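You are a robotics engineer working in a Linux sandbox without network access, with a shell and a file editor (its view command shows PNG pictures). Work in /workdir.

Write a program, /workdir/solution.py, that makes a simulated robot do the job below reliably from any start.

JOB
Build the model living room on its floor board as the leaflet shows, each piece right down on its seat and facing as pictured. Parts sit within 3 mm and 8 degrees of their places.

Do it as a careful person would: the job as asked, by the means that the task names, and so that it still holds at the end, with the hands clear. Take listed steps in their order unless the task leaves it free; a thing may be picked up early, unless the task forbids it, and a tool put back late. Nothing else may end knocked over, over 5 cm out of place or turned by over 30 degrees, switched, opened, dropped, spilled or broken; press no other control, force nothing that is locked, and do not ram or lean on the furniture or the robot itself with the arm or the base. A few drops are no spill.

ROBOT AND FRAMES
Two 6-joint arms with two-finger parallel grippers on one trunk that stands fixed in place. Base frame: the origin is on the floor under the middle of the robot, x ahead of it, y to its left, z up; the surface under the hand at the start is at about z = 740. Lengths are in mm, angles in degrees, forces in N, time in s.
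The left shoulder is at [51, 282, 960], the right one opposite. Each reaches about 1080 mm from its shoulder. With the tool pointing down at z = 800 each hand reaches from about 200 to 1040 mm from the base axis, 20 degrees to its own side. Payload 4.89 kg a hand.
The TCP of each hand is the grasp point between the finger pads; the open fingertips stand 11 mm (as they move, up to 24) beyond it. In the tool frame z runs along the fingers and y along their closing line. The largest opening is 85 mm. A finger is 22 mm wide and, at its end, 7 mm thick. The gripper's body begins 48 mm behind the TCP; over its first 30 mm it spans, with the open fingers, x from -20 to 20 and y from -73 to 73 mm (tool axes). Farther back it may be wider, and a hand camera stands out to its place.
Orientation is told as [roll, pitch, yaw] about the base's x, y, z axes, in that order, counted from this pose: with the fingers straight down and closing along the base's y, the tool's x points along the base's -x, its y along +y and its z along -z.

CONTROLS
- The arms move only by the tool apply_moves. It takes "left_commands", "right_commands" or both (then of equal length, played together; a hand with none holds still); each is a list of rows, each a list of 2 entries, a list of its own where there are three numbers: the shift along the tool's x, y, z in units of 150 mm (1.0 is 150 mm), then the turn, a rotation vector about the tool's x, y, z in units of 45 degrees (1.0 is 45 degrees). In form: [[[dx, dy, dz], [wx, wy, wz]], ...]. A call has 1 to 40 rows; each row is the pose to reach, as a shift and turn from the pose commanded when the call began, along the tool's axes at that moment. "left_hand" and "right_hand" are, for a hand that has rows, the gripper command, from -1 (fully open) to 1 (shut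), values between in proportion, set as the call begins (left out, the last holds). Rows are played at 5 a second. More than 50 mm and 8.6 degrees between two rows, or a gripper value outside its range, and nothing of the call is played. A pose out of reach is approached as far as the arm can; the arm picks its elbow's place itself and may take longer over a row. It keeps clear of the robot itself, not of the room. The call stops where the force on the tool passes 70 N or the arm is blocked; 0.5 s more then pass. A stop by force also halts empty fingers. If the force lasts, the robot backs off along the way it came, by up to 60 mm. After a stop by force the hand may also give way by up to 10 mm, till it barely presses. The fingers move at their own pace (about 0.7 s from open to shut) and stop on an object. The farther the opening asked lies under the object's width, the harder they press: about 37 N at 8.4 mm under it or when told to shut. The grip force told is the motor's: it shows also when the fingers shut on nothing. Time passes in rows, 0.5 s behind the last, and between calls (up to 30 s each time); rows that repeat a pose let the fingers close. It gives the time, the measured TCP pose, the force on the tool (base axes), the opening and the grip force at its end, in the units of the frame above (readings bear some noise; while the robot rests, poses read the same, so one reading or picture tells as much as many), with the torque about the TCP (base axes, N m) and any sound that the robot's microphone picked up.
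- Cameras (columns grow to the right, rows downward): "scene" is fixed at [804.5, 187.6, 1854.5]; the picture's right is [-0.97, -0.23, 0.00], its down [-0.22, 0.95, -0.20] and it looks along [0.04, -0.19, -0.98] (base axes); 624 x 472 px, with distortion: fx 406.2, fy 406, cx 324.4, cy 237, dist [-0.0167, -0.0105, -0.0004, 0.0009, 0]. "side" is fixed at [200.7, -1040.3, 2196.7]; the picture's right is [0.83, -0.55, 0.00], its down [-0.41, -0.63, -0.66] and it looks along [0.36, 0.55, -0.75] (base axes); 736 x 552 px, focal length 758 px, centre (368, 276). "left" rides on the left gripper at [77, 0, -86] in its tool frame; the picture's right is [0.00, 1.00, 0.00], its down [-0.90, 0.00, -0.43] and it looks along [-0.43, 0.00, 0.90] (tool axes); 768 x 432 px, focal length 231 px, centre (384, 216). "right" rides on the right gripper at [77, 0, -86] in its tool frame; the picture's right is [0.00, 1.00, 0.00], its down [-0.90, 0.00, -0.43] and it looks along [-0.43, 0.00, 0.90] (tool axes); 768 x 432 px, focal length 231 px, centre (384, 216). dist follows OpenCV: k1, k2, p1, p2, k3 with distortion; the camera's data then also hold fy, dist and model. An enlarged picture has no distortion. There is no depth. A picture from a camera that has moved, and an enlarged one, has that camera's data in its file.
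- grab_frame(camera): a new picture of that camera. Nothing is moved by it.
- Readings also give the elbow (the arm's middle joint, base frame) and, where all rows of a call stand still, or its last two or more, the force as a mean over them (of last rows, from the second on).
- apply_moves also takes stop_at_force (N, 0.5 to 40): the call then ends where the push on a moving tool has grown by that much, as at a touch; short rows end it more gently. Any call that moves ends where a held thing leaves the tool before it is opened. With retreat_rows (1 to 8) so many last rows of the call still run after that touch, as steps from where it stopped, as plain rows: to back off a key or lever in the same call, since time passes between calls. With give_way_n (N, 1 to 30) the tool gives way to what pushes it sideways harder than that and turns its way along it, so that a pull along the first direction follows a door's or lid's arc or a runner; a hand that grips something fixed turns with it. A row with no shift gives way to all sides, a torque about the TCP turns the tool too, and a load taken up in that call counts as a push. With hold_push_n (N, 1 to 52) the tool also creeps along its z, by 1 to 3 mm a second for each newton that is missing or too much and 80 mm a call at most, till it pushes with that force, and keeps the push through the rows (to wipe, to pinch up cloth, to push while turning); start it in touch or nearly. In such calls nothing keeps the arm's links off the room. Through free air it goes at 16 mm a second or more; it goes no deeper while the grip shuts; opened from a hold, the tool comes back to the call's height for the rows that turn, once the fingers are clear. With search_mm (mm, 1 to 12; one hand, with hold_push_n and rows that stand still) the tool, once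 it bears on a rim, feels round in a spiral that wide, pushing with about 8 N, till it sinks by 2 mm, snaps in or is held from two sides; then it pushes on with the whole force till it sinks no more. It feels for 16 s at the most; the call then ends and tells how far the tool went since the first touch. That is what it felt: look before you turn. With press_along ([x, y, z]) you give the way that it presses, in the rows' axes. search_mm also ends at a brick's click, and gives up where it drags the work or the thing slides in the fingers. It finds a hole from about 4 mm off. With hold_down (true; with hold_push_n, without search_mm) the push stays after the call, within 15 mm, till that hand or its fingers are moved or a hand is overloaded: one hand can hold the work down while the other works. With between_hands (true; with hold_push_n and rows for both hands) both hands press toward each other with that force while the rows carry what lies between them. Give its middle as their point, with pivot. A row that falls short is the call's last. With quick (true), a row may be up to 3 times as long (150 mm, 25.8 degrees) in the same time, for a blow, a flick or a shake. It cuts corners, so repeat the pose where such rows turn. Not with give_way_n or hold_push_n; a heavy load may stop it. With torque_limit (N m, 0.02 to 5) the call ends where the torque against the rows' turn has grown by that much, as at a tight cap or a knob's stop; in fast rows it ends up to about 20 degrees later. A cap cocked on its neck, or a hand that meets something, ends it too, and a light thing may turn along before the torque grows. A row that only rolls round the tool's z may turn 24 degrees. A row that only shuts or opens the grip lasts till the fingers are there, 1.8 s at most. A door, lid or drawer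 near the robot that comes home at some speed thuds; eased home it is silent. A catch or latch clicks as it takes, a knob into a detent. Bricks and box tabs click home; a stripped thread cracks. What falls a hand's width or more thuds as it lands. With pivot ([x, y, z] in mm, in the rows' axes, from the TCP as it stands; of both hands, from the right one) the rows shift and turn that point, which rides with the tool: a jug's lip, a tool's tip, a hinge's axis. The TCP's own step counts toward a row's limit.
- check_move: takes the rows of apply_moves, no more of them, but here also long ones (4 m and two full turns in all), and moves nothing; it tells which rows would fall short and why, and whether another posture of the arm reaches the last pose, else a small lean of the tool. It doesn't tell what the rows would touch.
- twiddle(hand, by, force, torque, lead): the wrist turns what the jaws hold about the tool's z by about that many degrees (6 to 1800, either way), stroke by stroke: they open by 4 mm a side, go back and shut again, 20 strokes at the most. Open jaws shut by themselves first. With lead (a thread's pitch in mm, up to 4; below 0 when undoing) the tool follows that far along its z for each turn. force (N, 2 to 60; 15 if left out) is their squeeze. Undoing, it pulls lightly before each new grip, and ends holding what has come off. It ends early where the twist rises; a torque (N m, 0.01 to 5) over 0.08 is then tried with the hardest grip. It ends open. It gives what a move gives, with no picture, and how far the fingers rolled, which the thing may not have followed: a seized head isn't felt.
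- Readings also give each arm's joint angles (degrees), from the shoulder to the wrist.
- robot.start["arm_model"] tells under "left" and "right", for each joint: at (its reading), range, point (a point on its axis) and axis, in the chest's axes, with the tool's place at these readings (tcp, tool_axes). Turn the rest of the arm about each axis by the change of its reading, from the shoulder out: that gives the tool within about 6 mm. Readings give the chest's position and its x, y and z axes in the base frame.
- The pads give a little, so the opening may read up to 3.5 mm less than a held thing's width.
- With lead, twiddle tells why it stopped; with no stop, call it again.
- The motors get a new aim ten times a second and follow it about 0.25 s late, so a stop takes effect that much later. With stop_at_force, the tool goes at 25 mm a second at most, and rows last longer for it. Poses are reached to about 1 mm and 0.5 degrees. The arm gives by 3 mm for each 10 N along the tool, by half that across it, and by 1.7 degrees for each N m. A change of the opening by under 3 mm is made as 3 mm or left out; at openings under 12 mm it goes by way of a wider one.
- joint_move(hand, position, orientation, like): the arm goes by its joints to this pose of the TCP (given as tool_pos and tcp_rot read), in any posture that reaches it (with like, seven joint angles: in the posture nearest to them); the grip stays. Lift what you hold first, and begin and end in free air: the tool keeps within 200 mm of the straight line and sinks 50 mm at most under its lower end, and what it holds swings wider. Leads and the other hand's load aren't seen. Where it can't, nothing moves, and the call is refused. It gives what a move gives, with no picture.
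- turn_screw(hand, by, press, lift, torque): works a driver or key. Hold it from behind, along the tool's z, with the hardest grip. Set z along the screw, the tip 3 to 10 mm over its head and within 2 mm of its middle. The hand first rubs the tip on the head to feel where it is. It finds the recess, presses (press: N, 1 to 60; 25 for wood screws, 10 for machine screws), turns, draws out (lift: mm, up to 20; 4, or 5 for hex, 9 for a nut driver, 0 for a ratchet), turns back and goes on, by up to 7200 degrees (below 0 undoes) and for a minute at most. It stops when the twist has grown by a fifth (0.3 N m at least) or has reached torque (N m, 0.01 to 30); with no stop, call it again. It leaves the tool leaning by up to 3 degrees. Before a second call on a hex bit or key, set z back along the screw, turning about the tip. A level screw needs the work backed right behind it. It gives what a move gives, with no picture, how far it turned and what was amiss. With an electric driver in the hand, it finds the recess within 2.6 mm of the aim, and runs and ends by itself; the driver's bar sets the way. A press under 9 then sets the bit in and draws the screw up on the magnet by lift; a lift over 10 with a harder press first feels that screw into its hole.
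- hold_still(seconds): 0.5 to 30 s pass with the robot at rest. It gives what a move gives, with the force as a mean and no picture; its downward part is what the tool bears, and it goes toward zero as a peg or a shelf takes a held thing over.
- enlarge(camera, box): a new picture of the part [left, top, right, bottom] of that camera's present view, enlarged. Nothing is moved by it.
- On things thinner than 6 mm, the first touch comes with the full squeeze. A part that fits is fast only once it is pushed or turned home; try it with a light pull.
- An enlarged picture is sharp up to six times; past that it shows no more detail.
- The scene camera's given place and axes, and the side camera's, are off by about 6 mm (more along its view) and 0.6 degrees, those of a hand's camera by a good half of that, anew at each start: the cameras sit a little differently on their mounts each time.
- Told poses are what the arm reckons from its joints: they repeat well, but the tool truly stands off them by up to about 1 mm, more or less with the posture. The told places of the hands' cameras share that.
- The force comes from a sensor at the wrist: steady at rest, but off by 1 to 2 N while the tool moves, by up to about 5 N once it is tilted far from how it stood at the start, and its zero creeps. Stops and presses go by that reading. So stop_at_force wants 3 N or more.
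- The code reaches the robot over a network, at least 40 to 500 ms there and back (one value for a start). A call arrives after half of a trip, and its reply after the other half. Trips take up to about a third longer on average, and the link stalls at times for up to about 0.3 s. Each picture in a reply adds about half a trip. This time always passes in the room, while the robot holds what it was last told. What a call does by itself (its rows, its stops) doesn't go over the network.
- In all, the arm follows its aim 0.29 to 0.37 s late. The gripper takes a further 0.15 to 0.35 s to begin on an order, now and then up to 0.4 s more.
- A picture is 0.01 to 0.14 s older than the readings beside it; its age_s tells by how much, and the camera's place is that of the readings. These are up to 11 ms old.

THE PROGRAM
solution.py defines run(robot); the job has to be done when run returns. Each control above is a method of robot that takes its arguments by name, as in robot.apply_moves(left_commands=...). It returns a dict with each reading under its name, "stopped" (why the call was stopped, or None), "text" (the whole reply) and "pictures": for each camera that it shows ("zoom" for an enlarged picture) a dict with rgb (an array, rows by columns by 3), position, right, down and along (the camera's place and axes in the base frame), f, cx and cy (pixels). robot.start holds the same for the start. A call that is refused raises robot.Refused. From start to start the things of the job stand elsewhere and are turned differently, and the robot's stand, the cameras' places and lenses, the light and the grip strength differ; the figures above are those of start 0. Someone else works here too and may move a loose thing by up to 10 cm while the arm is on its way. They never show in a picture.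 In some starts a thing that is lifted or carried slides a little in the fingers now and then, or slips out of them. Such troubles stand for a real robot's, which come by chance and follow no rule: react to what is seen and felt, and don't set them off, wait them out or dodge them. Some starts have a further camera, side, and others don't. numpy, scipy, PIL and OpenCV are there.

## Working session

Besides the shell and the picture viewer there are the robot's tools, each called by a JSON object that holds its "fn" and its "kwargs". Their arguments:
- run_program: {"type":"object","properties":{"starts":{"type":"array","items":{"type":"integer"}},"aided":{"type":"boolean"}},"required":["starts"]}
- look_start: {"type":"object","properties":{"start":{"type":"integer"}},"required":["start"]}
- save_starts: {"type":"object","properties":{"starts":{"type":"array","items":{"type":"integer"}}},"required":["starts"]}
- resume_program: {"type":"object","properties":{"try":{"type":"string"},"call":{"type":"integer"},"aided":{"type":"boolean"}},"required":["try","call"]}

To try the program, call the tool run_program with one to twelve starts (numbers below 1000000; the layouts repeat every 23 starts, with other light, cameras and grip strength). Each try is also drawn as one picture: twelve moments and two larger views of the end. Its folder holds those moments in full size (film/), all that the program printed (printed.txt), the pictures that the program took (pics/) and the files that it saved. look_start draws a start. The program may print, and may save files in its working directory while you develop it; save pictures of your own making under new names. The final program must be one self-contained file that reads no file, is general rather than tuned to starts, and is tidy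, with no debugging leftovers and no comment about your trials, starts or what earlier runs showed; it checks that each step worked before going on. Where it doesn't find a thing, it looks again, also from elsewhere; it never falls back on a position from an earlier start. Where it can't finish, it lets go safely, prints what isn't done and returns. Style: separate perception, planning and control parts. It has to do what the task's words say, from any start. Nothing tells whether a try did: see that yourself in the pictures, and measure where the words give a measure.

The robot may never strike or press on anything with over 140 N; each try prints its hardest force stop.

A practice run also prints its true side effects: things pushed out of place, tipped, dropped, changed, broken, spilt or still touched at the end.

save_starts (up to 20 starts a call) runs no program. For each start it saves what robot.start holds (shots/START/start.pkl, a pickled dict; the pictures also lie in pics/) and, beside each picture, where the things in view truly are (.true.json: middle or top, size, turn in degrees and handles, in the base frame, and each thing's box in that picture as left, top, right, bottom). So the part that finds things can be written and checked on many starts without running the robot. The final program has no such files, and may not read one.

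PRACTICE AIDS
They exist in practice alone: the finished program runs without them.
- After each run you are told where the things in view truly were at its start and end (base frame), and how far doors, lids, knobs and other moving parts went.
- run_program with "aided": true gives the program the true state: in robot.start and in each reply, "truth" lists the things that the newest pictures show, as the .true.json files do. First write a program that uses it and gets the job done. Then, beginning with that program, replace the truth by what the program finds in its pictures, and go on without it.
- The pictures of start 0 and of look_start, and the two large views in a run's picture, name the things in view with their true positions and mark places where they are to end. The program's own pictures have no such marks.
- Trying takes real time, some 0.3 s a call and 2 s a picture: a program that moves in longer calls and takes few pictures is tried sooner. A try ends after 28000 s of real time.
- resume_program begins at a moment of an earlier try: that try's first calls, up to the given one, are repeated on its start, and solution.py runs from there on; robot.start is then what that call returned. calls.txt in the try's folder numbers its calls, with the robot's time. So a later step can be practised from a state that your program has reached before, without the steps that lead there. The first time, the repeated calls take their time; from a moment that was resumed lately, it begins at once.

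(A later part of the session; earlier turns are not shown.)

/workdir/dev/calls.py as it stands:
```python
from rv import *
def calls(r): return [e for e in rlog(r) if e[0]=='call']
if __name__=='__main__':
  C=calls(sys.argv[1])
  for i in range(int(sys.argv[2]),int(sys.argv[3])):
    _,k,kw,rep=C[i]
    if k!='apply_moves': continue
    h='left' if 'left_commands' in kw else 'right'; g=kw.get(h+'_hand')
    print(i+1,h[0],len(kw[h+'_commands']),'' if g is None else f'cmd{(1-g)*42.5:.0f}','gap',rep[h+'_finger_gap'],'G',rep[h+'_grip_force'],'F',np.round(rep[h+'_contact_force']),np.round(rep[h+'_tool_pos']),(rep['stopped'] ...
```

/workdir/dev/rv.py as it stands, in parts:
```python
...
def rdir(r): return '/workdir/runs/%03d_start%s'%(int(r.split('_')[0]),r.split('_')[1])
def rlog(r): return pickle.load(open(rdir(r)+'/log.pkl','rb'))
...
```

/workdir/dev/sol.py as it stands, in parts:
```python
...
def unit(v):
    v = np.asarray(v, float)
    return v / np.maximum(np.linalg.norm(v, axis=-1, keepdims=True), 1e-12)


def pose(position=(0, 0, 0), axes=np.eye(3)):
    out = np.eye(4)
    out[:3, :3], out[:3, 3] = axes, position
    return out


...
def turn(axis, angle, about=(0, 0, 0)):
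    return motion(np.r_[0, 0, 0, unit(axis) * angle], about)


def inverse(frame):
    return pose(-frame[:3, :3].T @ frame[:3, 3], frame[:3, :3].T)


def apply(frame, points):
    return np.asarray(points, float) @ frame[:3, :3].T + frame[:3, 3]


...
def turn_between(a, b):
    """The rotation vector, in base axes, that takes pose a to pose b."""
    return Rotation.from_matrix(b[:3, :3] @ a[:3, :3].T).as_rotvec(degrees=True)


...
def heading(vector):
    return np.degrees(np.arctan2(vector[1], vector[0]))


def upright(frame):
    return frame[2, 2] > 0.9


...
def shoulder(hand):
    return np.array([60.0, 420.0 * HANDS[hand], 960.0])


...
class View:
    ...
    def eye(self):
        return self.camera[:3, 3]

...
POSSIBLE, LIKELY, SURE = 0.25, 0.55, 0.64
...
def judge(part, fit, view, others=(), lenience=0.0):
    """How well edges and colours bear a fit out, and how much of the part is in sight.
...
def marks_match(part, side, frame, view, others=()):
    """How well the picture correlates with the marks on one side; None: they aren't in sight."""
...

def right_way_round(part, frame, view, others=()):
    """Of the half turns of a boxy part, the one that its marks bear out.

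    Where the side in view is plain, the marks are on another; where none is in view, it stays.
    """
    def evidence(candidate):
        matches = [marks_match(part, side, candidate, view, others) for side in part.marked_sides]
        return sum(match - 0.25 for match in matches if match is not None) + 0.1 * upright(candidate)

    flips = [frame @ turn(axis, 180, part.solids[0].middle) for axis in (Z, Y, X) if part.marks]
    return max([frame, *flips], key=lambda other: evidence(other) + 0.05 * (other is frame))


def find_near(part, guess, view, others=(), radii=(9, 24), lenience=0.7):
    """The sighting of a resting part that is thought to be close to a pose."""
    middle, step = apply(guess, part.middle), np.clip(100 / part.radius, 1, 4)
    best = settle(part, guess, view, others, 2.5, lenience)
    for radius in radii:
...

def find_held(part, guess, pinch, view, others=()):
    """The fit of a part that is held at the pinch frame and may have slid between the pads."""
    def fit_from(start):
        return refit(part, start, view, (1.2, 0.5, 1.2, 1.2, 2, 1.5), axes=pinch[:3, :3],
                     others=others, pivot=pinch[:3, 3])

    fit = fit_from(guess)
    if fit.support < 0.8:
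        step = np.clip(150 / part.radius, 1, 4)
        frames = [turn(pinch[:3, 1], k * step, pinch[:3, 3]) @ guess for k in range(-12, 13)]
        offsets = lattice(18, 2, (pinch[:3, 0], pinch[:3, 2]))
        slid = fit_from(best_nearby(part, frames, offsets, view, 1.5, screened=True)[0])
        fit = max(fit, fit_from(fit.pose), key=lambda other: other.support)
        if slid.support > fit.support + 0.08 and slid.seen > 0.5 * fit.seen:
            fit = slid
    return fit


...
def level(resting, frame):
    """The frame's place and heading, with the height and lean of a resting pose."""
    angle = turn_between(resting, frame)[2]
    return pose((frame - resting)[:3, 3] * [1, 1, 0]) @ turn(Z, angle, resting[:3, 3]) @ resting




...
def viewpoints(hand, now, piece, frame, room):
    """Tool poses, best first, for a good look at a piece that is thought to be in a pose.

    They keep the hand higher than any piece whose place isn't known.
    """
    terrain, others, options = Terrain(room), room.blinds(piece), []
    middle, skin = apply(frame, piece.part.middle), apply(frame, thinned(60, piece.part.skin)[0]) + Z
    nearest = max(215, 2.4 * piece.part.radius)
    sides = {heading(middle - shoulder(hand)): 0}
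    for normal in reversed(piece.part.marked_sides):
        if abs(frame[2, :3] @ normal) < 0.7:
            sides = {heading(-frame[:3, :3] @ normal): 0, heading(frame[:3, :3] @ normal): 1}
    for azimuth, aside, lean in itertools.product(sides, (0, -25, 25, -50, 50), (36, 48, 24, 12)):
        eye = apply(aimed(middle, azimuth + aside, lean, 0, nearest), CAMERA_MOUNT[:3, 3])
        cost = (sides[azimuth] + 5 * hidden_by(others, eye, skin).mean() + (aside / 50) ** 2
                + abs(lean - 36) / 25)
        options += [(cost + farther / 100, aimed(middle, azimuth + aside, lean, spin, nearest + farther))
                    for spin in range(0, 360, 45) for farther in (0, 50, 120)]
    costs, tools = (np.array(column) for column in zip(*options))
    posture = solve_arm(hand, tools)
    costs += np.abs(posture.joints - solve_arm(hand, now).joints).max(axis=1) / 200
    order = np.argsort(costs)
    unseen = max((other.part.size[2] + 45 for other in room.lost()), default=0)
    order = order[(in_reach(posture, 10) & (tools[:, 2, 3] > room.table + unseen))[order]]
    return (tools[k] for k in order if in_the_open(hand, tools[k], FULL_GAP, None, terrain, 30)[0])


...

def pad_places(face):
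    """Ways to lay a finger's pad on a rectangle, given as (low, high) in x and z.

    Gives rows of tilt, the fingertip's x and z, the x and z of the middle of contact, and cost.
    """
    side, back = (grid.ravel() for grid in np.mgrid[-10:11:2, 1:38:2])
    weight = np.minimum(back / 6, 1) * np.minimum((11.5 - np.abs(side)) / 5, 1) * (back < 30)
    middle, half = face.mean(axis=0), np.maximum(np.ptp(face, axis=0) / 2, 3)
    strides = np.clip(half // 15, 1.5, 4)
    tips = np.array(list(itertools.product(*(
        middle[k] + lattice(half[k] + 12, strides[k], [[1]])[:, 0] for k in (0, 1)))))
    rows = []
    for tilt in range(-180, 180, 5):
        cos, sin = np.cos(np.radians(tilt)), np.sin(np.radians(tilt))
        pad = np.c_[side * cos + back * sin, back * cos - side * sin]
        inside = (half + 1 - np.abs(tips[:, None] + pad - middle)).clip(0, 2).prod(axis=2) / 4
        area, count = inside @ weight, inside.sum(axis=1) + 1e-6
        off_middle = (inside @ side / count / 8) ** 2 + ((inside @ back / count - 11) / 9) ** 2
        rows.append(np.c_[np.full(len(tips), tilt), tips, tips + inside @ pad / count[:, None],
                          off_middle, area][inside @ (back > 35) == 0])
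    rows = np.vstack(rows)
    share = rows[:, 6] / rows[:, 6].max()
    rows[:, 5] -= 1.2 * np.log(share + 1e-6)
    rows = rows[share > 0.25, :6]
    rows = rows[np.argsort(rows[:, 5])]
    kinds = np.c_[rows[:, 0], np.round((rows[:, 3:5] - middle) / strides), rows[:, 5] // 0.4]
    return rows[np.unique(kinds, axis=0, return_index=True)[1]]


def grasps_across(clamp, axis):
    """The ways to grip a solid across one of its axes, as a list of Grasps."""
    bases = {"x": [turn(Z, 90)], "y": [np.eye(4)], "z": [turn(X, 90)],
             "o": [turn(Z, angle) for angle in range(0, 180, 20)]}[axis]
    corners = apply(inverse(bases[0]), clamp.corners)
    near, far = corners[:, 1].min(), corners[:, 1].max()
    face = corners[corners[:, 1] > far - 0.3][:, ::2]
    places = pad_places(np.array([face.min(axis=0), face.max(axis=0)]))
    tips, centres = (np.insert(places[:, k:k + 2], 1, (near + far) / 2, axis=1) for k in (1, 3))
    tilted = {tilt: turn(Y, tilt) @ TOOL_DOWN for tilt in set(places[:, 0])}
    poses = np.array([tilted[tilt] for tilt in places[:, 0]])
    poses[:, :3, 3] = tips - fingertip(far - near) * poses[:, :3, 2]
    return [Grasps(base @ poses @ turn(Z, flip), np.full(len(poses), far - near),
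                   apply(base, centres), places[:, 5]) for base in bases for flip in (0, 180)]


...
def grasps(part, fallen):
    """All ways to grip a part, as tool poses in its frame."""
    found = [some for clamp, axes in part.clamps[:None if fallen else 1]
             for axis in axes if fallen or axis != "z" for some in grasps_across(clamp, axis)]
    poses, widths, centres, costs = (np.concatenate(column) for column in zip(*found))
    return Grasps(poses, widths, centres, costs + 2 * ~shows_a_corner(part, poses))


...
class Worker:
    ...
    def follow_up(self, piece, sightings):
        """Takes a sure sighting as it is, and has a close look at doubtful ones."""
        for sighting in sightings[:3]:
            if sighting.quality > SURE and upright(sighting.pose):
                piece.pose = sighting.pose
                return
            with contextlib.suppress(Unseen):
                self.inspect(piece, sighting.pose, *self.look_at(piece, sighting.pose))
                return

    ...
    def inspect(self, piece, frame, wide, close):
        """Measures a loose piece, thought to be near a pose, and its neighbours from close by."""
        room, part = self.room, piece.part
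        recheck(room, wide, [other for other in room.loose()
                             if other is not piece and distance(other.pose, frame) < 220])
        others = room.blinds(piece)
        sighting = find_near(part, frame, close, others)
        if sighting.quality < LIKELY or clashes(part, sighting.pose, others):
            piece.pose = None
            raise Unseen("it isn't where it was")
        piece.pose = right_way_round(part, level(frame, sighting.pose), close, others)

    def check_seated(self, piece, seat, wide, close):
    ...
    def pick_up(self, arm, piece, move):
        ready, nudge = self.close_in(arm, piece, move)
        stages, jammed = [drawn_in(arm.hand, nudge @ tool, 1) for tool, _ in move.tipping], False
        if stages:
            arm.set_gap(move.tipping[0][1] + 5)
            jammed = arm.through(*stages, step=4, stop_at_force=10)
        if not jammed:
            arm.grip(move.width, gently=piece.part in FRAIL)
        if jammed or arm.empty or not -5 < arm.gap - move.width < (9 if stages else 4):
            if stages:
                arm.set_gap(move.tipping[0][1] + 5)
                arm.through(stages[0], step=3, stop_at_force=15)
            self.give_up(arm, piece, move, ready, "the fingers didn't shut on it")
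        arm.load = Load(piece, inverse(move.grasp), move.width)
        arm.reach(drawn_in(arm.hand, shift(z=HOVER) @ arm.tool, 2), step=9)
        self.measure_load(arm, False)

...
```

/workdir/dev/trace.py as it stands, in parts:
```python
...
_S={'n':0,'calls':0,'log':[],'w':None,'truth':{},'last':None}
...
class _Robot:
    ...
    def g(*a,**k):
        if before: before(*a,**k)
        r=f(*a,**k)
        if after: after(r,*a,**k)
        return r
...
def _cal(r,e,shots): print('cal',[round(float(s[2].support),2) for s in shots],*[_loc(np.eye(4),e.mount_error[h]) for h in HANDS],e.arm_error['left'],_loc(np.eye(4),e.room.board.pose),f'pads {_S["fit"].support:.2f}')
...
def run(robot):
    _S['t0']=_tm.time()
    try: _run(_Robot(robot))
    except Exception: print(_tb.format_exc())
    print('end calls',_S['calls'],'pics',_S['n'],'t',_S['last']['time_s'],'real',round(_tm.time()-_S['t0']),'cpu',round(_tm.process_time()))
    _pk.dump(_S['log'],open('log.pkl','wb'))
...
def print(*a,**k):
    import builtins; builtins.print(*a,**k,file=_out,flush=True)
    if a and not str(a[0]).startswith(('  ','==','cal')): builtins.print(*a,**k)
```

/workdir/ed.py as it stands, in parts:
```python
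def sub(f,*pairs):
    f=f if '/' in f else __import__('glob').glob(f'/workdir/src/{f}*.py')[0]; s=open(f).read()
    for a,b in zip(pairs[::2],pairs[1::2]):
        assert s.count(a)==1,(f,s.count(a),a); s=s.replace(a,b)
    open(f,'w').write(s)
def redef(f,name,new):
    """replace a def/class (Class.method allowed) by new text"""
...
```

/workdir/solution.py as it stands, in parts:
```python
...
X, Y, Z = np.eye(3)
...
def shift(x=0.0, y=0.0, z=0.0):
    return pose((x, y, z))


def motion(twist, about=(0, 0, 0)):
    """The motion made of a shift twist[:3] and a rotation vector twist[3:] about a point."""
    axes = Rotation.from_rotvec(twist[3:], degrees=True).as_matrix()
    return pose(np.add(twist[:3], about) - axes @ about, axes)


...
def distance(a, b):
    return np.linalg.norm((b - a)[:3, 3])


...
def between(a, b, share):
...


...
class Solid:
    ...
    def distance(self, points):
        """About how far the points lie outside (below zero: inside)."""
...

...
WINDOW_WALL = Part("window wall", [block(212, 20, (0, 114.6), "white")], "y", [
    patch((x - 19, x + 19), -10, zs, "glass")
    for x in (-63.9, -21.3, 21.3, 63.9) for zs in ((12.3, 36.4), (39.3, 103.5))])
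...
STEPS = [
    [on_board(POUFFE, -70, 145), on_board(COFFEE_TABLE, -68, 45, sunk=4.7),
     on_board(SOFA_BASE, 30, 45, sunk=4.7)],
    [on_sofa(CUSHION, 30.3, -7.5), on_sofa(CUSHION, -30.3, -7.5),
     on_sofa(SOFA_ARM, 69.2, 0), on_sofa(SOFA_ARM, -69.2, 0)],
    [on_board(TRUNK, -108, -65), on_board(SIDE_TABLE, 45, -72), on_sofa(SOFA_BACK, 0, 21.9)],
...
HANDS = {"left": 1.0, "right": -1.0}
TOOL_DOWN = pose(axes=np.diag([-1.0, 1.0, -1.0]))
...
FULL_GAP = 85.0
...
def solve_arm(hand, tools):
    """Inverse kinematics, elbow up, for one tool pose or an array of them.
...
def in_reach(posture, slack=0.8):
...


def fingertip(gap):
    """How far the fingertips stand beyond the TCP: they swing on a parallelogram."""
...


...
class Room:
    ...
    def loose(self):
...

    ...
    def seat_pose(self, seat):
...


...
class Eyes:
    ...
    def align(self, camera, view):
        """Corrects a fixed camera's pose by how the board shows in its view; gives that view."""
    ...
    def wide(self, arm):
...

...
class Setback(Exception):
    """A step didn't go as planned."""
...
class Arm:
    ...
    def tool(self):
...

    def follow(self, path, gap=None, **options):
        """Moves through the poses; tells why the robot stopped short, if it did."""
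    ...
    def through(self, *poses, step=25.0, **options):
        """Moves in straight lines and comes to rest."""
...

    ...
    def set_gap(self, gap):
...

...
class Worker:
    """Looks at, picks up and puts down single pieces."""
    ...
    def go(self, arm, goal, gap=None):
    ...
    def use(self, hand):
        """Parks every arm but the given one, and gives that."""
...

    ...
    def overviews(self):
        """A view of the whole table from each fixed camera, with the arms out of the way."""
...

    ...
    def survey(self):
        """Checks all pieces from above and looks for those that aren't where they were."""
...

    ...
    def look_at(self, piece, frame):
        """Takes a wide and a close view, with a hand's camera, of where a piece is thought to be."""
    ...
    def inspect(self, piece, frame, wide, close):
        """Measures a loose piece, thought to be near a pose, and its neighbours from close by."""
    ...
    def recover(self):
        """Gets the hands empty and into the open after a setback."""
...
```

```bash
cd /workdir/dev; cat sec.sh; sh sec.sh 12_35 trunk 30 | cut -c1-220; cat rv.py; cat trace.py
```

```text
#!/bin/bash
# sec.sh run_start pattern [count]: sections of a trace
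f=$(printf "/workdir/runs/%03d_start%s/trace.txt" ${1%_*} ${1#*_})
awk -v p="$2" -v n=${3:-1} '/^==/{on=($0~p); if(on)k++; if(k>n)exit} on' $f | cut -c1-150
== trunk #0 call 203 t 422 real 535
   near p109 side table q0.46 sh1.00 [-0.8  0.9 -0.0]
   near p110 trunk q0.89 sh1.00 [-0.2  0.6 -0.3]
   plan [ 944.2 -534.9]  r w30 o48/41 tilt0 tip[0.0 0.0 4.6] skew0 lean0 sl34/174 c2.1
   near p112 trunk q0.96 sh1.00 [-0.3 -0.4  0.1]
   held p113 s0.93 len194 [-0.1  0.0  0.3  0.1 -0.5 -0.1] gap [(30.1, 27)]
   held p114 s0.95 len194 [-0.0 -0.0  0.0  0.1 -0.0  0.3] gap [(30.1, 28)]
   held p115 s0.96 len194 [ 0.2 -0.1 -0.2  0.2 -0.1  0.4] gap [(30.1, 28)]
   board s0.76 len1205 [-0.4  0.3 -0.0]
   lower 0.6 off [ 0.4  0.6  0.6  0.1 -0.1  0.0] F [-0.1 -0.2  0.9]
   board s0.80 len1805 [-0.3  0.1 -0.1]
   SEATED True p117 s0.95 len249 [0.2 0.1 0.5 0.7 0.1 0.5]
from dv import *
import glob,json
def rdir(r): return '/workdir/runs/%03d_start%s'%(int(r.split('_')[0]),r.split('_')[1])
def rlog(r): return pickle.load(open(rdir(r)+'/log.pkl','rb'))
def rpic(r,n):
    f=sorted((g for g in glob.glob(f'{rdir(r)}/pics/*.png') if '/000_' not in g),key=lambda g:int(g.split('/')[-1].split('_')[0]))[n-1]; j=json.load(open(f[:-4]+'.json'))
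    j['rgb']=np.array(Image.open(f).convert('RGB')); j['file']=f; return j
def rview(r,n,log=None):
    log=log or rlog(r); es=[e for e in log if e[0]=='fit' and e[4]==n]; p=rpic(r,n)
    return View(p,es[-1][5] if es else told_pose(p)),es
ALL=dict(PARTS,**{'floor board':BOARD,'leaflet':LEAFLET})
def rroom(e):
    room=Room(); L=list(e[6]['things'])
    for t in [room.board,room.leaflet]+room.pieces:
        for i,(n,F) in enumerate(L):
            if n==t.part.name: t.pose=L.pop(i)[1]; break
    return room
if __name__=='__main__':
    ims=[]; crop='-c' in sys.argv; raw='-r' in sys.argv; logs={}
    for a in sys.argv[1:]:
        if a[0]=='-': continue
        if ':' in a: r,a=a.split(':')
        if r not in logs: logs[r]=rlog(r)
        v,es=rview(r,int(a),logs[r]); es=[e for e in es if e[1]!='board'] or es
        ims.append(overlay(v,[] if raw else [(ALL[e[2]],e[3]) for e in es[-1:]],crop=crop and not raw and bool(es),sp=2.5))
    n=len(ims); cols=1 if n==1 else 2 if n<5 else 3; w={1:1000,2:640,3:480}[cols]
    sheet(ims,cols,w,w*9//16)
import functools
@functools.cache
def rfiles(r): return sorted((g for g in glob.glob(f'{rdir(r)}/pics/*.png') if '/000_' not in g),key=lambda g:int(g.split('/')[-1].split('_')[0]))
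def overview(r,n=1,L=None):
    L=L or rlog(r); whole=rpic(r,n); tiles=[]
    for k in range(n+1,n+14):
        p=rpic(r,k)
        if 'zoom' not in p['file'] or np.linalg.norm(np.subtract(p['position'],whole['position']))>1: break
        tiles.append(p)
    es=[e for e in L if e[0]=='fit' and e[1] in('search','near') and e[2]!='floor board' and np.linalg.norm(e[5][:3,3]-whole['position'])<80 and e[4]>=n]
    v=View(mosaic(whole,tiles,2.5),told_pose(whole)); room=rroom(es[0]); v.balance((Room() if n==1 else room).bare_table(v)); v.camera=es[0][5]
    return v,room
def handview(r,e):
    """the view of a logged fit, with screens and balance"""
    room=rroom(e); p=rpic(r,e[4]); tool,gap=min(e[6]['arms'].values(),key=lambda a:distance(a[0],e[5])); sc=[(hand_solids(round(gap)),tool)]
    v=View(p,e[5],sc)
    if 'zoom' not in p['file']: v.balance(room.bare_table(v)); return v,room
    w=View(rpic(r,e[4]-1),e[5],sc); w.balance(room.bare_table(w))
    grid=(lattice(0.45,0.05)[:,:2]+0.5)*v.size; iw=(grid-v.centre)*w.focal/v.focal+w.centre
    v.rgb*=np.median((sample(w.rgb,iw)+1)/(sample(v.rgb,grid)+1),axis=0); return v,room
def piece_of(room,e,F): return min((t for t in room.things() if t.part.name==e[2]),key=lambda t:distance(t.pose,F))
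# ---- development tracing ----
import pickle as _pk, time as _tm, traceback as _tb
np.set_printoptions(precision=1,suppress=True,linewidth=200,floatmode='fixed')
_S={'n':0,'calls':0,'log':[],'w':None,'truth':{},'last':None}
def _rel(A,B):
    return np.r_[(B-A)[:3,3],turn_between(A,B)]
def _loc(A,B):
    D=inverse(A)@B; return np.r_[D[:3,3],turn_between(np.eye(4),D)]
class _Robot:
    def __init__(s,r): s.r=r; s.start=r.start; s.Refused=r.Refused
    def __getattr__(s,k):
        def call(**kw):
            _S['calls']+=1; rep=getattr(s.r,k)(**kw)
            for p in rep.get('pictures',{}).values(): _S['n']+=1; p['n']=_S['n']
            if rep.get('stopped'): print('   stop:',rep['stopped'][:110]) if 'as much as was asked' not in rep['stopped'] else 0
            if k not in('enlarge','grab_frame'):
                _S['last']=rep
                for l in rep['text'].split('\n'):
                    if any(w in l.lower() for w in('sound','heard','short','thud','click','search','felt')): print('   text:',l[:200])
            _S['log'].append(('call',k,kw,{a:b for a,b in rep.items() if a!='pictures'}))
            return rep
        return call
_vi=View.__init__
def _vinit(s,picture,camera,screens=()): _vi(s,picture,camera,screens); s.n=picture.get('n',_S['n'])
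View.__init__=_vinit
def _note(kind,part,F,view,**kw):
    w=_S['w']; _S['log'].append(('fit',kind,part.name,F,view.n,view.camera.copy(),dict(kw,things=[(t.part.name,t.pose) for t in w.room.things()],arms={h:(a.tool,a.gap) for h,a in w.arms.items()})))
def _wrap(owner,name,after=None,before=None):
    f=owner[name] if isinstance(owner,dict) else getattr(owner,name)
    def g(*a,**k):
        if before: before(*a,**k)
        r=f(*a,**k)
        if after: after(r,*a,**k)
        return r
    owner.__setitem__(name,g) if isinstance(owner,dict) else setattr(owner,name,g)
_G=globals()
def _plan(r,piece,seat,room,*a,**k):
    m,fin=r; p=piece
    if m is None: return print('   no plan',piece.pose[:3,3],piece.pose[2,:3])
    a,b=solve_arm(m.hand,m.take),solve_arm(m.hand,m.target@m.grasp); tip=apply(m.grasp,fingertip(m.width)*Z)
    print(f'   plan {p.pose[:2,3]} {"" if fin else "VIA "+str(m.target[:2,3])} {m.hand[0]} w{m.width:.0f} o{m.opening:.0f}/{m.release:.0f} tilt{np.degrees(np.arccos(np.clip(-m.grasp[2,2],-1,1))):.0f} tip{tip} skew{angle_between(m.take,p.pose@m.grasp):.0f} lean{np.degrees(np.arccos(min(1,m.target[2,2]))):.0f} sl{a.slack:.0f}/{b.slack:.0f} c{m.cost:.1f}')
_wrap(_G,'plan',_plan)
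_wrap(_G,'attempt',before=lambda w,seat,n:_S.__setitem__('begun',1) or print(f'== {seat.part.name} #{n} call {_S["calls"]} t {_S["last"]["time_s"]:.0f} real {_tm.time()-_S["t0"]:.0f}'))
def _near(r,part,guess,view,*a,**k):
    _note('near',part,r.pose,view,guess=guess); print(f'   near p{view.n} {part.name} q{r.quality:.2f} sh{r.share:.2f}',_rel(guess,r.pose)[[0,1,5]])
_wrap(_G,'find_near',_near)
def _held(r,part,guess,pinch,view,*a,**k):
    _note('held',part,r.pose,view,guess=guess,pinch=pinch); print(f'   held p{view.n} s{r.support:.2f} len{r.seen:.0f}',_loc(pinch,r.pose@inverse(guess)@pinch),'gap',[(a.gap,round(a.squeeze)) for a in _S['w'].arms.values() if a.load])
_wrap(_G,'find_held',_held)
for _f in('fit_part','refit'): _wrap(_G,_f,lambda r,*a,**k:_S.__setitem__('fit',r))
def _bc(r,room,view): _S['bc']=r; _S['bcn']=view.n; _note('board',BOARD,_S['fit'].pose,view); print(f'   board s{_S["fit"].support:.2f} len{_S["fit"].seen:.0f}',_rel(room.board.pose,r@room.board.pose)[:3])
_wrap(_G,'board_correction',_bc)
_wrap(Worker,'lower',lambda r,w,arm,target,*a,**k:print(f'   lower {r:.1f} off',_rel(target,arm.tool@arm.load.pose),'F',arm.force))
_wrap(Worker,'feel_for_seat',lambda r,w,arm,target,*a,**k:print(f'   FEEL {r:.1f} off',_rel(target,arm.tool@arm.load.pose),'F',arm.force))
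def _cs(r,w,piece,seat,wide,close):
    if _S.pop('bcn',None)!=wide.n: return
    f=_S['fit']; _note('seat',piece.part,f.pose,close); F=_S['bc']@f.pose; print(f'   SEATED {r} p{close.n} s{f.support:.2f} len{f.seen:.0f}',_rel(nearest_like(piece.part,w.room.seat_pose(seat),F),F))
_wrap(Worker,'check_seated',_cs)
def _cal(r,e,shots): print('cal',[round(float(s[2].support),2) for s in shots],*[_loc(np.eye(4),e.mount_error[h]) for h in HANDS],e.arm_error['left'],_loc(np.eye(4),e.room.board.pose),f'pads {_S["fit"].support:.2f}')
_wrap(Eyes,'calibrate',_cal)
def _search(r,part,rests,view,*a,**k):
    if r: _note('search',part,r[0].pose,view)
    if not r or r[0].quality<SURE or _S.get('begun'): print(f'   search p{view.n} {part.name} x{len(rests)}',*(f'q{s.quality:.2f} {s.pose[:3,3]} {s.pose[2,:3]}' for s in r[:2]))
_wrap(_G,'search',_search)
_wrap(Worker,'__init__',lambda r,w,robot:_S.__setitem__('w',w))
_run=run
def run(robot):
    _S['t0']=_tm.time()
    try: _run(_Robot(robot))
    except Exception: print(_tb.format_exc())
    print('end calls',_S['calls'],'pics',_S['n'],'t',_S['last']['time_s'],'real',round(_tm.time()-_S['t0']),'cpu',round(_tm.process_time()))
    _pk.dump(_S['log'],open('log.pkl','wb'))
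_out=open('trace.txt','w')
def print(*a,**k):
    import builtins; builtins.print(*a,**k,file=_out,flush=True)
    if a and not str(a[0]).startswith(('  ','==','cal')): builtins.print(*a,**k)
```

```bash
cd /workdir/dev; python3 rv.py -r 12_35:110 112 115 117; ls ../runs/012_start35; grep -i trunk ../runs/012_start35/printed.txt | head
```

```text
calls.txt
film
film.png
log.pkl
pics
printed.txt
solution.py
trace.txt
```

View /workdir/tmp/a.png

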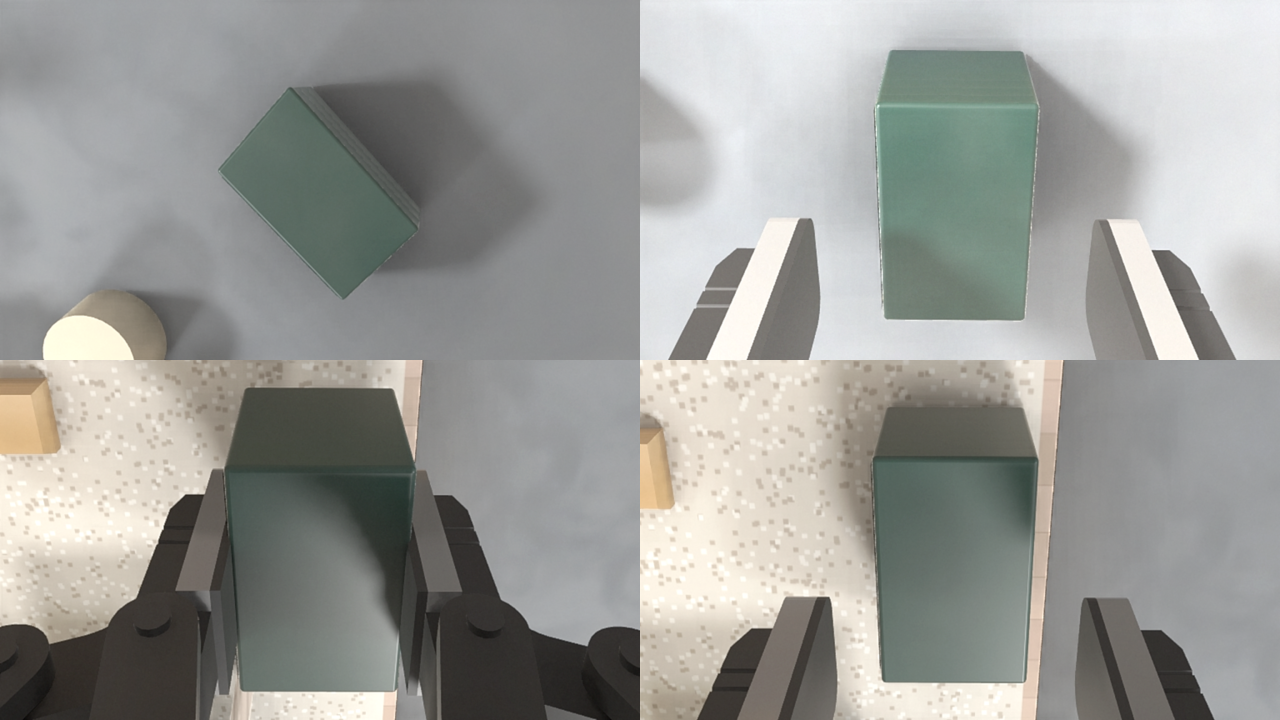

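```bash
cd /workdir; cat ed.py; cat dev/dv.py; cat dev/fall.py; cat dev/pl.py; cat dev/mk.py; cat tmp/f1.txt
```

```text
def sub(f,*pairs):
    f=f if '/' in f else __import__('glob').glob(f'/workdir/src/{f}*.py')[0]; s=open(f).read()
    for a,b in zip(pairs[::2],pairs[1::2]):
        assert s.count(a)==1,(f,s.count(a),a); s=s.replace(a,b)
    open(f,'w').write(s)
def redef(f,name,new):
    """replace a def/class (Class.method allowed) by new text"""
    import ast
    f=__import__('glob').glob(f'/workdir/src/{f}*.py')[0]; s=open(f).read(); body=ast.parse(s).body
    for n in name.split('.'): node=[x for x in body if getattr(x,'name',0)==n][0]; body=node.body
    L=s.split('\n'); a=min([node.lineno]+[d.lineno for d in node.decorator_list])-1; b=node.end_lineno
    if not new.strip():
        while b<len(L)-1 and not L[b].strip(): b+=1
    L[a:b]=new.strip('\n').split('\n') if new.strip() else []; open(f,'w').write('\n'.join(L))
import sys,pickle,time,os; sys.path.insert(0,'/workdir'); sys.path.insert(0,'/workdir/dev')
os.environ['OPENBLAS_NUM_THREADS']='1'
from sol import *
import sol,util
from PIL import Image
np.set_printoptions(precision=2,suppress=True,linewidth=170)
PARTS={s.part.name:s.part for st in STEPS for s in st}
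def tposes(s): return [(PARTS[t['name'][6:]],pose(t['centre'][:2]+[740])@turn(Z,t['yaw'])@shift(0,3.4*('fire' in t['name'])-.7*('chair' in t['name']))) for t in util.truth(s)]
def overlay(view,items,k=2,gamma=.8,sp=1.5,crop=False):
    im=view.rgb*(255/np.percentile(view.rgb,99.5)); im=cv2.resize((255*(np.clip(im,0,255)/255)**gamma).astype(np.uint8),None,fx=k,fy=k,interpolation=cv2.INTER_CUBIC); al=[]
    for n,(part,F) in enumerate(items):
        uv=view.project(apply(F,outline(part,F,view,sp)[0]))*k; al.append(uv)
        for u,v in uv: cv2.circle(im,(int(u*8-4),int(v*8-4)),6,(255,0,255),-1,cv2.LINE_AA,3)
    if crop and len(al[0]):
        uv=al[0]; a=np.maximum(uv.min(0)-20*k,0).astype(int);b=(uv.max(0)+20*k).astype(int); im=im[a[1]:b[1],a[0]:b[0]]
    return im
def sheet(ims,cols,w,h=None,out='/workdir/tmp/a.png'):
    h=h or w; W=np.zeros((h*((len(ims)+cols-1)//cols),w*cols,3),np.uint8)
    for i,im in enumerate(ims):
        k=min(w/im.shape[1],h/im.shape[0]); im=cv2.resize(im,None,fx=k,fy=k,interpolation=cv2.INTER_AREA if k<1 else cv2.INTER_CUBIC)[:h,:w]; W[i//cols*h:,i%cols*w:][:im.shape[0],:im.shape[1]]=im
    Image.fromarray(W).save(out)
from pl import *
names=sys.argv[1:]
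for seat in {s.part:s for s in sum(STEPS,[])}.values():
    part=seat.part
    if names and not any(n in part.name for n in names): continue
    for rest in part.rests()[1:]:
        out=f'{part.name} up{rest[2,:3].round(1)} h{apply(rest,part.balance)[2]:.0f}:'; t=time.time()
        for yaw in (20,110,200,290):
            r=room_of(2)
            for q in r.pieces: q.pose=None
            p=next(q for q in r.pieces if q.part is part); p.pose=shift(880,280,740)@turn(Z,yaw)@rest; seq=''
            for k in range(4):
                m=clearing_move(p,r)
                if m is None: seq+='X'; break
                seq+=f'w{m.width:.0f}c{m.cost:.0f} '; p.pose=m.target
                if upright(p.pose): break
            out+=' | '+seq.strip()
        print(out,f'{time.time()-t:.0f}s',flush=True)
from dv import *
def room_of(s):
    r=Room(); r.leaflet.pose,sh,r.board.pose=pickle.load(open('/workdir/dev/leaf.pkl','rb'))[s%23]; T=tposes(s)+[(LAMP_SHADE,sh)]
    for p in r.pieces:
        for i,(q,F) in enumerate(T):
            if q is p.part: p.pose=T.pop(i)[1]; break
    return r
def desc(m,p):
    a,b=solve_arm(m.hand,m.take),solve_arm(m.hand,m.target@m.grasp); tip=apply(m.grasp,fingertip(m.width)*Z)
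    return f'{m.hand[0]} w{m.width:.0f} o{m.opening:.0f}/{m.release:.0f} tilt{np.degrees(np.arccos(-m.grasp[2,2])):.0f} tip{tip.round(1)} skew{angle_between(m.take,p.pose@m.grasp):.0f} lean{np.degrees(np.arccos(min(1,m.target[2,2]))):.0f} sl{a.slack:.0f}/{b.slack:.0f} j6 {a.joints[5]:.0f}/{b.joints[5]:.0f} c{m.cost:.1f}'+(f' pull{distance(m.take,m.tipping[-1][0]):.0f} span{m.tipping[0][1]:.0f} n{len(m.tipping)}' if m.tipping else '')
if __name__=='__main__':
  V='-v' in sys.argv
  if V:
    for p in PARTS.values(): t=time.time(); print(p.name,len(grasps(p,False).costs),len(p.rests()),len(p.cloud),round(time.time()-t,1),end='; ')
  for s in [int(a) for a in sys.argv[1:] if a!='-v']:
    r=room_of(s); t0=time.time(); out=''
    for seat in sum(STEPS,[]):
        p=min((p for p in r.pieces if p.part is seat.part and p.seat is None and p.pose is not None),key=lambda p:distance(p.pose,r.seat_pose(seat)),default=None)
        if p is None:
            p=next(p for p in r.pieces if p.part is seat.part and p.seat is None); p.pose=r.seat_pose(seat); p.seat=seat; continue
        for k in range(5):
            t=time.time(); m,fin=plan(p,r.seat_pose(seat),r)
            if m is None:
                b=in_the_way(p,r.seat_pose(seat) if fin else p.pose,r); m=b and clearing_move(b,r)
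                if not m: out+=f'\n  {p.part.name} NO PLAN {fin} {p.pose[:2,3]} {b and b.part.name}'; break
                out+=f'\n  {p.part.name} CLEAR {b.part.name} {m.target[:2,3].round()} {desc(m,b)} {time.time()-t:.0f}s'; b.pose=m.target; continue
            ro=route(m.hand,drawn_in(m.hand,shift(z=HOVER)@m.take,1),gate(m.hand,m.target@m.grasp,m.width,Load(p,inverse(m.grasp),m.width),Terrain(r,p)),m.width,Load(p,inverse(m.grasp),m.width),Terrain(r,p))
            if V or not fin or ro is None or (m.cost>5 and p.part not in WALLS): out+=f'\n  {p.part.name} {"" if fin else m.target[:2,3].round()} {desc(m,p)} rows {ro and len(ro)} {time.time()-t:.0f}s'
            p.pose=m.target
            if fin: break
        p.pose=r.seat_pose(seat); p.seat=seat
    print('start',s,f'{time.time()-t0:.0f}s',out,flush=True)
from rv import *
import collections
S=collections.defaultdict(list)
for r in sys.argv[1:]:
    L=rlog(r); last=None
    for e in L:
        if e[0]!='fit': continue
        first=last!=('near',e[2]); last=(e[1],e[2])
        if e[1]!='near' or not first or e[5][2,3]>1500: continue
        part=ALL[e[2]]
        if not part.marks or 'zoom' not in rfiles(r)[e[4]-1]: continue
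        v,room=handview(r,e); F=e[3]; o=[(t.part.solids,shift(z=-1.5)@t.pose) for t in room.things() if not(t.part is part and distance(t.pose,F)<30)]
        if settle(part,F,v,o,2,.7).quality<.55 or not upright(F): continue
        if F[0,1]<0: F=F@turn(Z,180)
        for k,G in (('true',F),('flip',F@turn(Y,180,part.solids[0].middle))):
            for s in part.marked_sides:
                m=marks_match(part,s,G,v,o)
                if m is not None: S[part.name,k,'front' if s[1] else 'under'].append(m)
        R=right_way_round(part,F,v,o)
        if R is not F: print('WRONG',r,e[4],e[2])
for k,x in sorted(S.items()): print(*k,len(x),np.round(np.percentile(x,[0,50,100]),2))
coffee table up[1.  0.  0.2] h49: | w52c2 | w52c2 | w52c3 | w52c2 5s
coffee table up[0.  1.  0.2] h26: | w6c3 w52c2 | w6c3 w52c2 | w6c3 w52c2 | w6c3 w52c2 17s
coffee table up[-0.  0. -1.] h5: | w41c3 w52c2 | w41c3 w52c2 | w41c4 w52c2 | w41c3 w52c2 12s
seat cushion up[1. 0. 0.] h30: | w42c0 w42c0 w42c0 w42c0 | w13c0 w13c0 w13c0 w13c0 | w42c0 w42c0 w42c0 w42c0 | w13c0 w13c0 w13c0 w13c0 79s
```

```bash
cd /workdir; pkill -f fall.py; cat > tmp/e1.py <<'EOF'
from ed import *
redef('p4a','right_way_round','''
def right_way_round(part, frame, view, others=()):
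    """Of the half turns of a boxy part, the one that its marks bear out, and whether clearly so.

    Where the side in view is plain, the marks are on another; where none is in view, it stays.
    """
    def evidence(candidate):
        matches = [marks_match(part, side, candidate, view, others) for side in part.marked_sides]
        return sum(m - 0.25 for m in matches if m is not None) + 0.12 * upright(candidate)

    if not part.marks:
        return frame, True
    flips = [frame] + [frame @ turn(axis, 180, part.solids[0].middle)
                       for axis in ((Z, Y, X) if part.turns == 1 else (X,))]
    scores = np.array([evidence(flip) for flip in flips]) + 0.02 * np.eye(len(flips))[0]
    return flips[scores.argmax()], np.diff(np.sort(scores))[-1] > 0.09
''')
sub('p4a','''def find_held(''','''def identify(part, guess, view, others=()):
    """The sighting of a resting part near a pose, and whether it shows which way round it is."""
    sighting = find_near(part, guess, view, others)
    frame, clear = right_way_round(part, sighting.pose, view, others)
    if frame is not sighting.pose:
        sighting = find_near(part, frame, view, others)
        frame, clear = right_way_round(part, sighting.pose, view, others)
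        return sighting._replace(pose=frame), clear
    if part.turns == 1 and not part.marks:
        turned = [find_near(part, turn(Z, angle, apply(frame, part.middle)) @ frame, view, others, [6])
                  for angle in (90, 180, 270)]
        sighting = max(sighting, *turned, key=lambda other: other.quality)
    return sighting, clear


def find_held(''',
'''        if slid.support > fit.support + 0.08 and slid.seen > 0.5 * fit.seen:
''','''        qualities = [judge(part, other, view, others, 0.3).quality for other in (fit, slid)]
        if (slid.support > fit.support + 0.08 and qualities[1] > qualities[0]
                and slid.seen > 0.5 * fit.seen):
''')
sub('p5','''    sides = {heading(middle - shoulder(hand)): 0}
    for normal in reversed(piece.part.marked_sides):
        if abs(frame[2, :3] @ normal) < 0.7:
            sides = {heading(-frame[:3, :3] @ normal): 0, heading(frame[:3, :3] @ normal): 1}
''','''    marked = [frame[:3, :3] @ side for side in piece.part.marked_sides]
    marked = [normal for normal in marked if abs(normal[2]) < 0.7][:1]
    sides = {heading(-marked[0]): 0, heading(marked[0]): 1} if marked else {
        heading(middle - shoulder(hand)): 0}
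''','''                + abs(lean - 36) / 25)
''','''                + abs(lean - 36) / 25
                + sum(15 * max(0.45 - abs(unit(eye - middle) @ normal), 0) for normal in marked))
''','rows[share > 0.25, :6]','rows[share > least_share, :6]','def pad_places(face):','def pad_places(face, least_share):',
'def grasps_across(clamp, axis):','def grasps_across(clamp, axis, least_share):',
'face.max(axis=0)]))','face.max(axis=0)]), least_share)',
'''             for axis in axes if fallen or axis != "z" for some in grasps_across(clamp, axis)]''',
'''             for axis in axes if fallen or axis != "z"
             for some in grasps_across(clamp, axis, 0.12 if fallen else 0.25)]''')
sub('p6','stop_at_force=10)','stop_at_force=20)','''        """Measures a loose piece, thought to be near a pose, and its neighbours from close by."""
''','''        """Measures a loose piece, thought to be near a pose, and its neighbours from close by.

        Tells whether it shows which way round the piece is.
        """
''','''        sighting = find_near(part, frame, close, others)
        if sighting.quality < LIKELY''','''        sighting, clear = identify(part, frame, close, others)
        if sighting.quality < LIKELY''','''        piece.pose = right_way_round(part, level(frame, sighting.pose), close, others)
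''','''        piece.pose = at_rest(part, sighting.pose, room)
        return clear
''')
EOF
cat dev/slips.py; cd dev; python3 slips.py $(ls ../runs | sed -n 's/^0\(0[5-9]\|1[0-2]\)_start\(.*\)/\1_\2/p') 2>&1 | cut -c1-200 | tail -30
```

```text
from calls import *
for r in sys.argv[1:]:
  C=calls(r)
  for i,(_,k,kw,rep) in enumerate(C):
    if rep['stopped'] and 'left the tool' in rep['stopped']:
      print('##',r)
      idx=[j for j in range(max(0,i-8),i+2) if C[j][1]=='apply_moves'][-4:]
      for j in idx:
        _,k,kw,rep=C[j]; h='left' if 'left_commands' in kw else 'right'; g=kw.get(h+'_hand')
        print(j+1,h[0],f"t{rep['time_s']:.1f}",len(kw[h+'_commands']),'' if g is None else f'cmd{(1-g)*42.5:.0f}','gap',rep[h+'_finger_gap'],'G',rep[h+'_grip_force'],'F',np.round(rep[h+'_contact_force'],1),np.round(rep[h+'_tool_pos']),(rep['stopped'] or '')[:20],[l for l in rep['text'].split('\n') if 'heard' in l])
Traceback (most recent call last):
  File "/workdir/dev/slips.py", line 3, in <module>
    C=calls(r)
  File "/workdir/dev/calls.py", line 2, in calls
    def calls(r): return [e for e in rlog(r) if e[0]=='call']
                                     ~~~~^^^
  File "/workdir/dev/rv.py", line 4, in rlog
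    def rlog(r): return pickle.load(open(rdir(r)+'/log.pkl','rb'))
                                    ~~~~^^^^^^^^^^^^^^^^^^^^^^^^^
FileNotFoundError: [Errno 2] No such file or directory: '/workdir/runs/006_start4/log.pkl'
```

```bash
cd /workdir; python3 - <<'EOF'
s=open('tmp/e1.py').read()
s=s.replace("piece.pose = at_rest(part, sighting.pose, room)","piece.pose = sighting.pose")
s+='''
sub('p4a',"""    return judge(part, fit, view, others, lenience)
""","""    return judge(part, fit, view, others, lenience)._replace(pose=level(guess, fit.pose))
""")
redef('p4b','level','')
sub('p4b','piece.pose = level(piece.pose, sighting.pose)','piece.pose = sighting.pose')
sub('p6','drift = level(piece.pose, sighting.pose) @ inverse(piece.pose)','drift = sighting.pose @ inverse(piece.pose)')
redef('p1','wrap',\'\'\'
def level(resting, frame):
    """The frame's place and heading, with the height and lean of a resting pose."""
    angle = turn_between(resting, frame)[2]
    return pose((frame - resting)[:3, 3] * [1, 1, 0]) @ turn(Z, angle, resting[:3, 3]) @ resting
\'\'\')
redef('p4a','View.on_level','')
'''
open('tmp/e1.py','w').write(s)
EOF
PYTHONPATH=. python3 tmp/e1.py && python3 build.py && cat build.py && tail -32 runs/012_start47/trace.txt | cut -c1-160; head -3 runs/012_start47/trace.txt; tail -3 runs/012_start47/calls.txt
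```

```text
import glob,sys
def text(): return ''.join(open(f).read() for f in sorted(glob.glob('/workdir/src/p*.py')))
if __name__=='__main__':
    t=text(); open('/workdir/dev/sol.py','w').write(t)
    if len(sys.argv)>1:
        open('/workdir/solution.py','w').write(t+''.join('\n'+open(f).read() for f in sys.argv[1:] if f!='final'))
   no plan [1026.8  270.1  750.0] [ 0.0 -1.0 -0.0]
window wall: there is no way to grip it
== window wall #5 call 515 t 1023 real 1192
   near p282 window wall q0.75 sh1.00 [-0.2 -0.2  0.0]
   no plan [1026.7  270.1  750.0] [ 0.0 -1.0 -0.0]
window wall: there is no way to grip it
== window wall #0 call 539 t 1046 real 1249
   near p304 window wall q0.74 sh1.00 [ 0.1 -0.3  0.0]
   no plan [1027.0  270.0  750.0] [ 0.0 -1.0 -0.0]
window wall: there is no way to grip it
== window wall #1 call 553 t 1077 real 1285
   near p316 window wall q0.74 sh1.00 [ 0.0 -0.4  0.0]
   no plan [1026.9  269.9  750.0] [ 0.0 -1.0 -0.0]
window wall: there is no way to grip it
== window wall #2 call 567 t 1100 real 1319
   near p328 window wall q0.75 sh1.00 [ 0.1 -0.4  0.0]
   no plan [1026.9  269.9  750.0] [ 0.0 -1.0 -0.0]
window wall: there is no way to grip it
== window wall #3 call 581 t 1124 real 1353
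   near p340 window wall q0.74 sh1.00 [ 0.1 -0.5  0.0]
   no plan [1027.0  269.9  750.0] [ 0.0 -1.0 -0.0]
window wall: there is no way to grip it
== window wall #4 call 595 t 1144 real 1382
   near p352 window wall q0.75 sh1.00 [ 0.0 -0.2  0.0]
   no plan [1026.9  270.1  750.0] [ 0.0 -1.0 -0.0]
window wall: there is no way to grip it
== window wall #5 call 609 t 1164 real 1411
   near p364 window wall q0.74 sh1.00 [ 0.3 -0.4  0.1]
   no plan [1027.1  269.9  750.0] [ 0.0 -1.0 -0.0]
window wall: there is no way to grip it
Not in place: window wall.
end calls 633 pics 384 t 1184.5 real 1454 cpu 330
   search p10 floor board x1 q0.51 [869.4 -60.7 739.7] [-0.0 -0.0  1.0]
cal [0.89, 0.83, 0.83, 0.88, 0.9, 0.83] [-0.5  2.5  3.6 -0.4 -0.2  0.3] [ 0.8 -2.3  1.8 -0.3  0.3 -0.2] [0.1 0.1 0.6] [865.5 -75.2 740.2  -0.0   0.0   0.0] pads 0.80
   search p10 pouffe x1 q0.58 [ 773.9 -343.8  740.2] [ 0.0 -0.0  1.0]
631 1194.8 s enlarge
632 1195.2 s enlarge
633 1195.7 s enlarge
```

```bash
cd /workdir; cat > dev/resume.py <<'EOF'
# resume.py RUN CALL [extra files]: solution.py that starts with the state known at that call
from rv import *
import re,subprocess
r,call=sys.argv[1],int(sys.argv[2]); n=0; last=None; cal=None
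for e in rlog(r):
    if e[0]=='call':
        n+=1
        if n>call: break
    elif e[0]=='fit': last=e
    elif e[0]=='cal': cal=e[1]
    elif e[0]=='base': n=e[1]
if cal is None:
    l=next(l for l in open(rdir(r)+'/trace.txt') if l.startswith('cal')); g=[np.array(x.split(),float) for x in re.findall(r'\[([^\]]*)\]',l)[1:4]]
    cal=({'left':motion(g[0]),'right':motion(g[1])},{'left':g[2],'right':-g[2]})
things=[(a,F.round(5).tolist()) for a,F in last[6]['things']]
open('/workdir/tmp/state.py','w').write(f'''
def _bearings(w):
    L={things}
    _S['calls']={call}; _S['log'].append(('base',{call})); _S['begun']=1
    for t in [w.room.board,w.room.leaflet]+w.room.pieces:
        for i,(n,F) in enumerate(L):
            if n==t.part.name:
                F=np.array(L.pop(i)[1]); u,_,v=np.linalg.svd(F[:3,:3]); t.pose=pose(F[:3,3],u@v); break
    for seat in sum(STEPS,[]):
        for p in w.room.loose():
            if p.part is seat.part and any(t.part is seat.on for t in w.room.things()) and distance(p.pose,w.room.seat_pose(seat))<.2: p.seat=seat
    w.eyes.mount_error.update({{k:np.array(v) for k,v in { {k:v.tolist() for k,v in cal[0].items() if k in HANDS} }.items()}})
    w.eyes.arm_error={{k:np.array(v) for k,v in { {k:v.tolist() for k,v in cal[1].items()} }.items()}}
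    _S['log'].append(('cal',(w.eyes.mount_error,w.eyes.arm_error)))
    for a in w.arms.values(): w.eyes.wide(a); a.set_gap(FULL_GAP)
    if 'experiment' in _G: experiment(w); raise Setback('experiment over')
    w.recover(); w.eyes.align(*next(w.overviews())); w.survey()
Worker.get_bearings=_bearings
''')
subprocess.run(['python3','build.py','dev/trace.py','tmp/state.py']+sys.argv[3:],cwd='/workdir')
EOF
python3 - <<'EOF'
import sys; sys.path.insert(0,'/workdir')
from ed import *
sub('/workdir/dev/trace.py',"def _cal(r,e,shots): print(","def _cal(r,e,shots): _S['log'].append(('cal',(e.mount_error,e.arm_error))); print(")
EOF
grep -n "^== window" runs/012_start47/trace.txt | head -4; cat > tmp/x1.py <<'EOF'
def experiment(w):
    p=next(p for p in w.room.pieces if p.part is WINDOW_WALL)
    def look():
        w.inspect(p,p.pose,*w.look_at(p,p.pose)); print('WALL',p.middle,heading(p.pose[:3,0]),p.pose[2,:3])
    look(); arm=w.use('left')
    def press(gap=60):
        c=p.middle+10*Z; best=None
        for tilt in range(0,60,5):
            T=pose(c)@turn(Y,-tilt)@TOOL_DOWN@shift(11*(tilt>0),0,-fingertip(gap))
            if in_reach(solve_arm('left',shift(z=30)@T),15): break
        print('tilt',tilt)
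        w.go(arm,shift(z=30)@T,gap); arm.through(shift(z=-5)@T,step=3,stop_at_force=6); print('touch',(arm.tool-T)[:3,3],arm.force); return c
    def slide(M,n,N):
        path=[between(np.eye(4),np.eye(4),0)@motion(np.array(M[0])*k/n,M[1])@arm.tool for k in range(1,n+1)]
        s=arm.follow([arm.tool]*2+path,hold_push_n=N,press_along=(-Z@arm.tool[:3,:3]).tolist()); print('slide',s,arm.force,arm.tool[:3,3],arm.gap)
        p.pose=motion(np.array(M[0]),M[1])@p.pose
    def off(): arm.through(shift(z=40)@arm.tool,step=10)
    def relook():
        print('expected',p.middle,heading(p.pose[:3,0]))
        try: look()
        except Unseen: w.survey(); look()
    c=press(); slide(((-20,20,0,0,0,0),c),6,10); slide(((-60,40,0,0,0,0),c),12,10); off(); relook()
    c=press(); slide(((0,0,0,0,0,20),c),10,10); off(); relook()
    c=press(); slide(((-120,0,0,0,0,-30),c),20,10); off(); relook()
    c=press(85); slide(((0,0,0,0,0,20),c),10,15); off(); relook()
EOF
cd dev; python3 resume.py 12_47 445 tmp/x1.py; sed -n '440,448p' ../runs/012_start47/calls.txt
```

```text
231:== window wall #0 call 424 t 868 real 1009
246:== window wall #1 call 458 t 931 real 1081
250:== window wall #2 call 473 t 954 real 1112
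254:== window wall #3 call 487 t 977 real 1139
440 900.5 s apply_moves
441 900.9 s grab_frame
442 901.4 s enlarge
443 906.8 s apply_moves
444 907.1 s grab_frame
445 907.7 s enlarge
446 910.7 s apply_moves
447 912.7 s apply_moves
448 914.4 s apply_moves
```

```bash
cd /workdir/dev; sh sec.sh 12_47 "window" 1; python3 resume.py 12_47 458 tmp/x1.py
```

```text
== window wall #0 call 424 t 868 real 1009
   near p213 window wall q0.74 sh1.00 [-0.7 -0.0 -0.0]
   no plan [1027.0  270.1  750.0] [ 0.0 -1.0 -0.0]
window wall: there is no way to grip it
```

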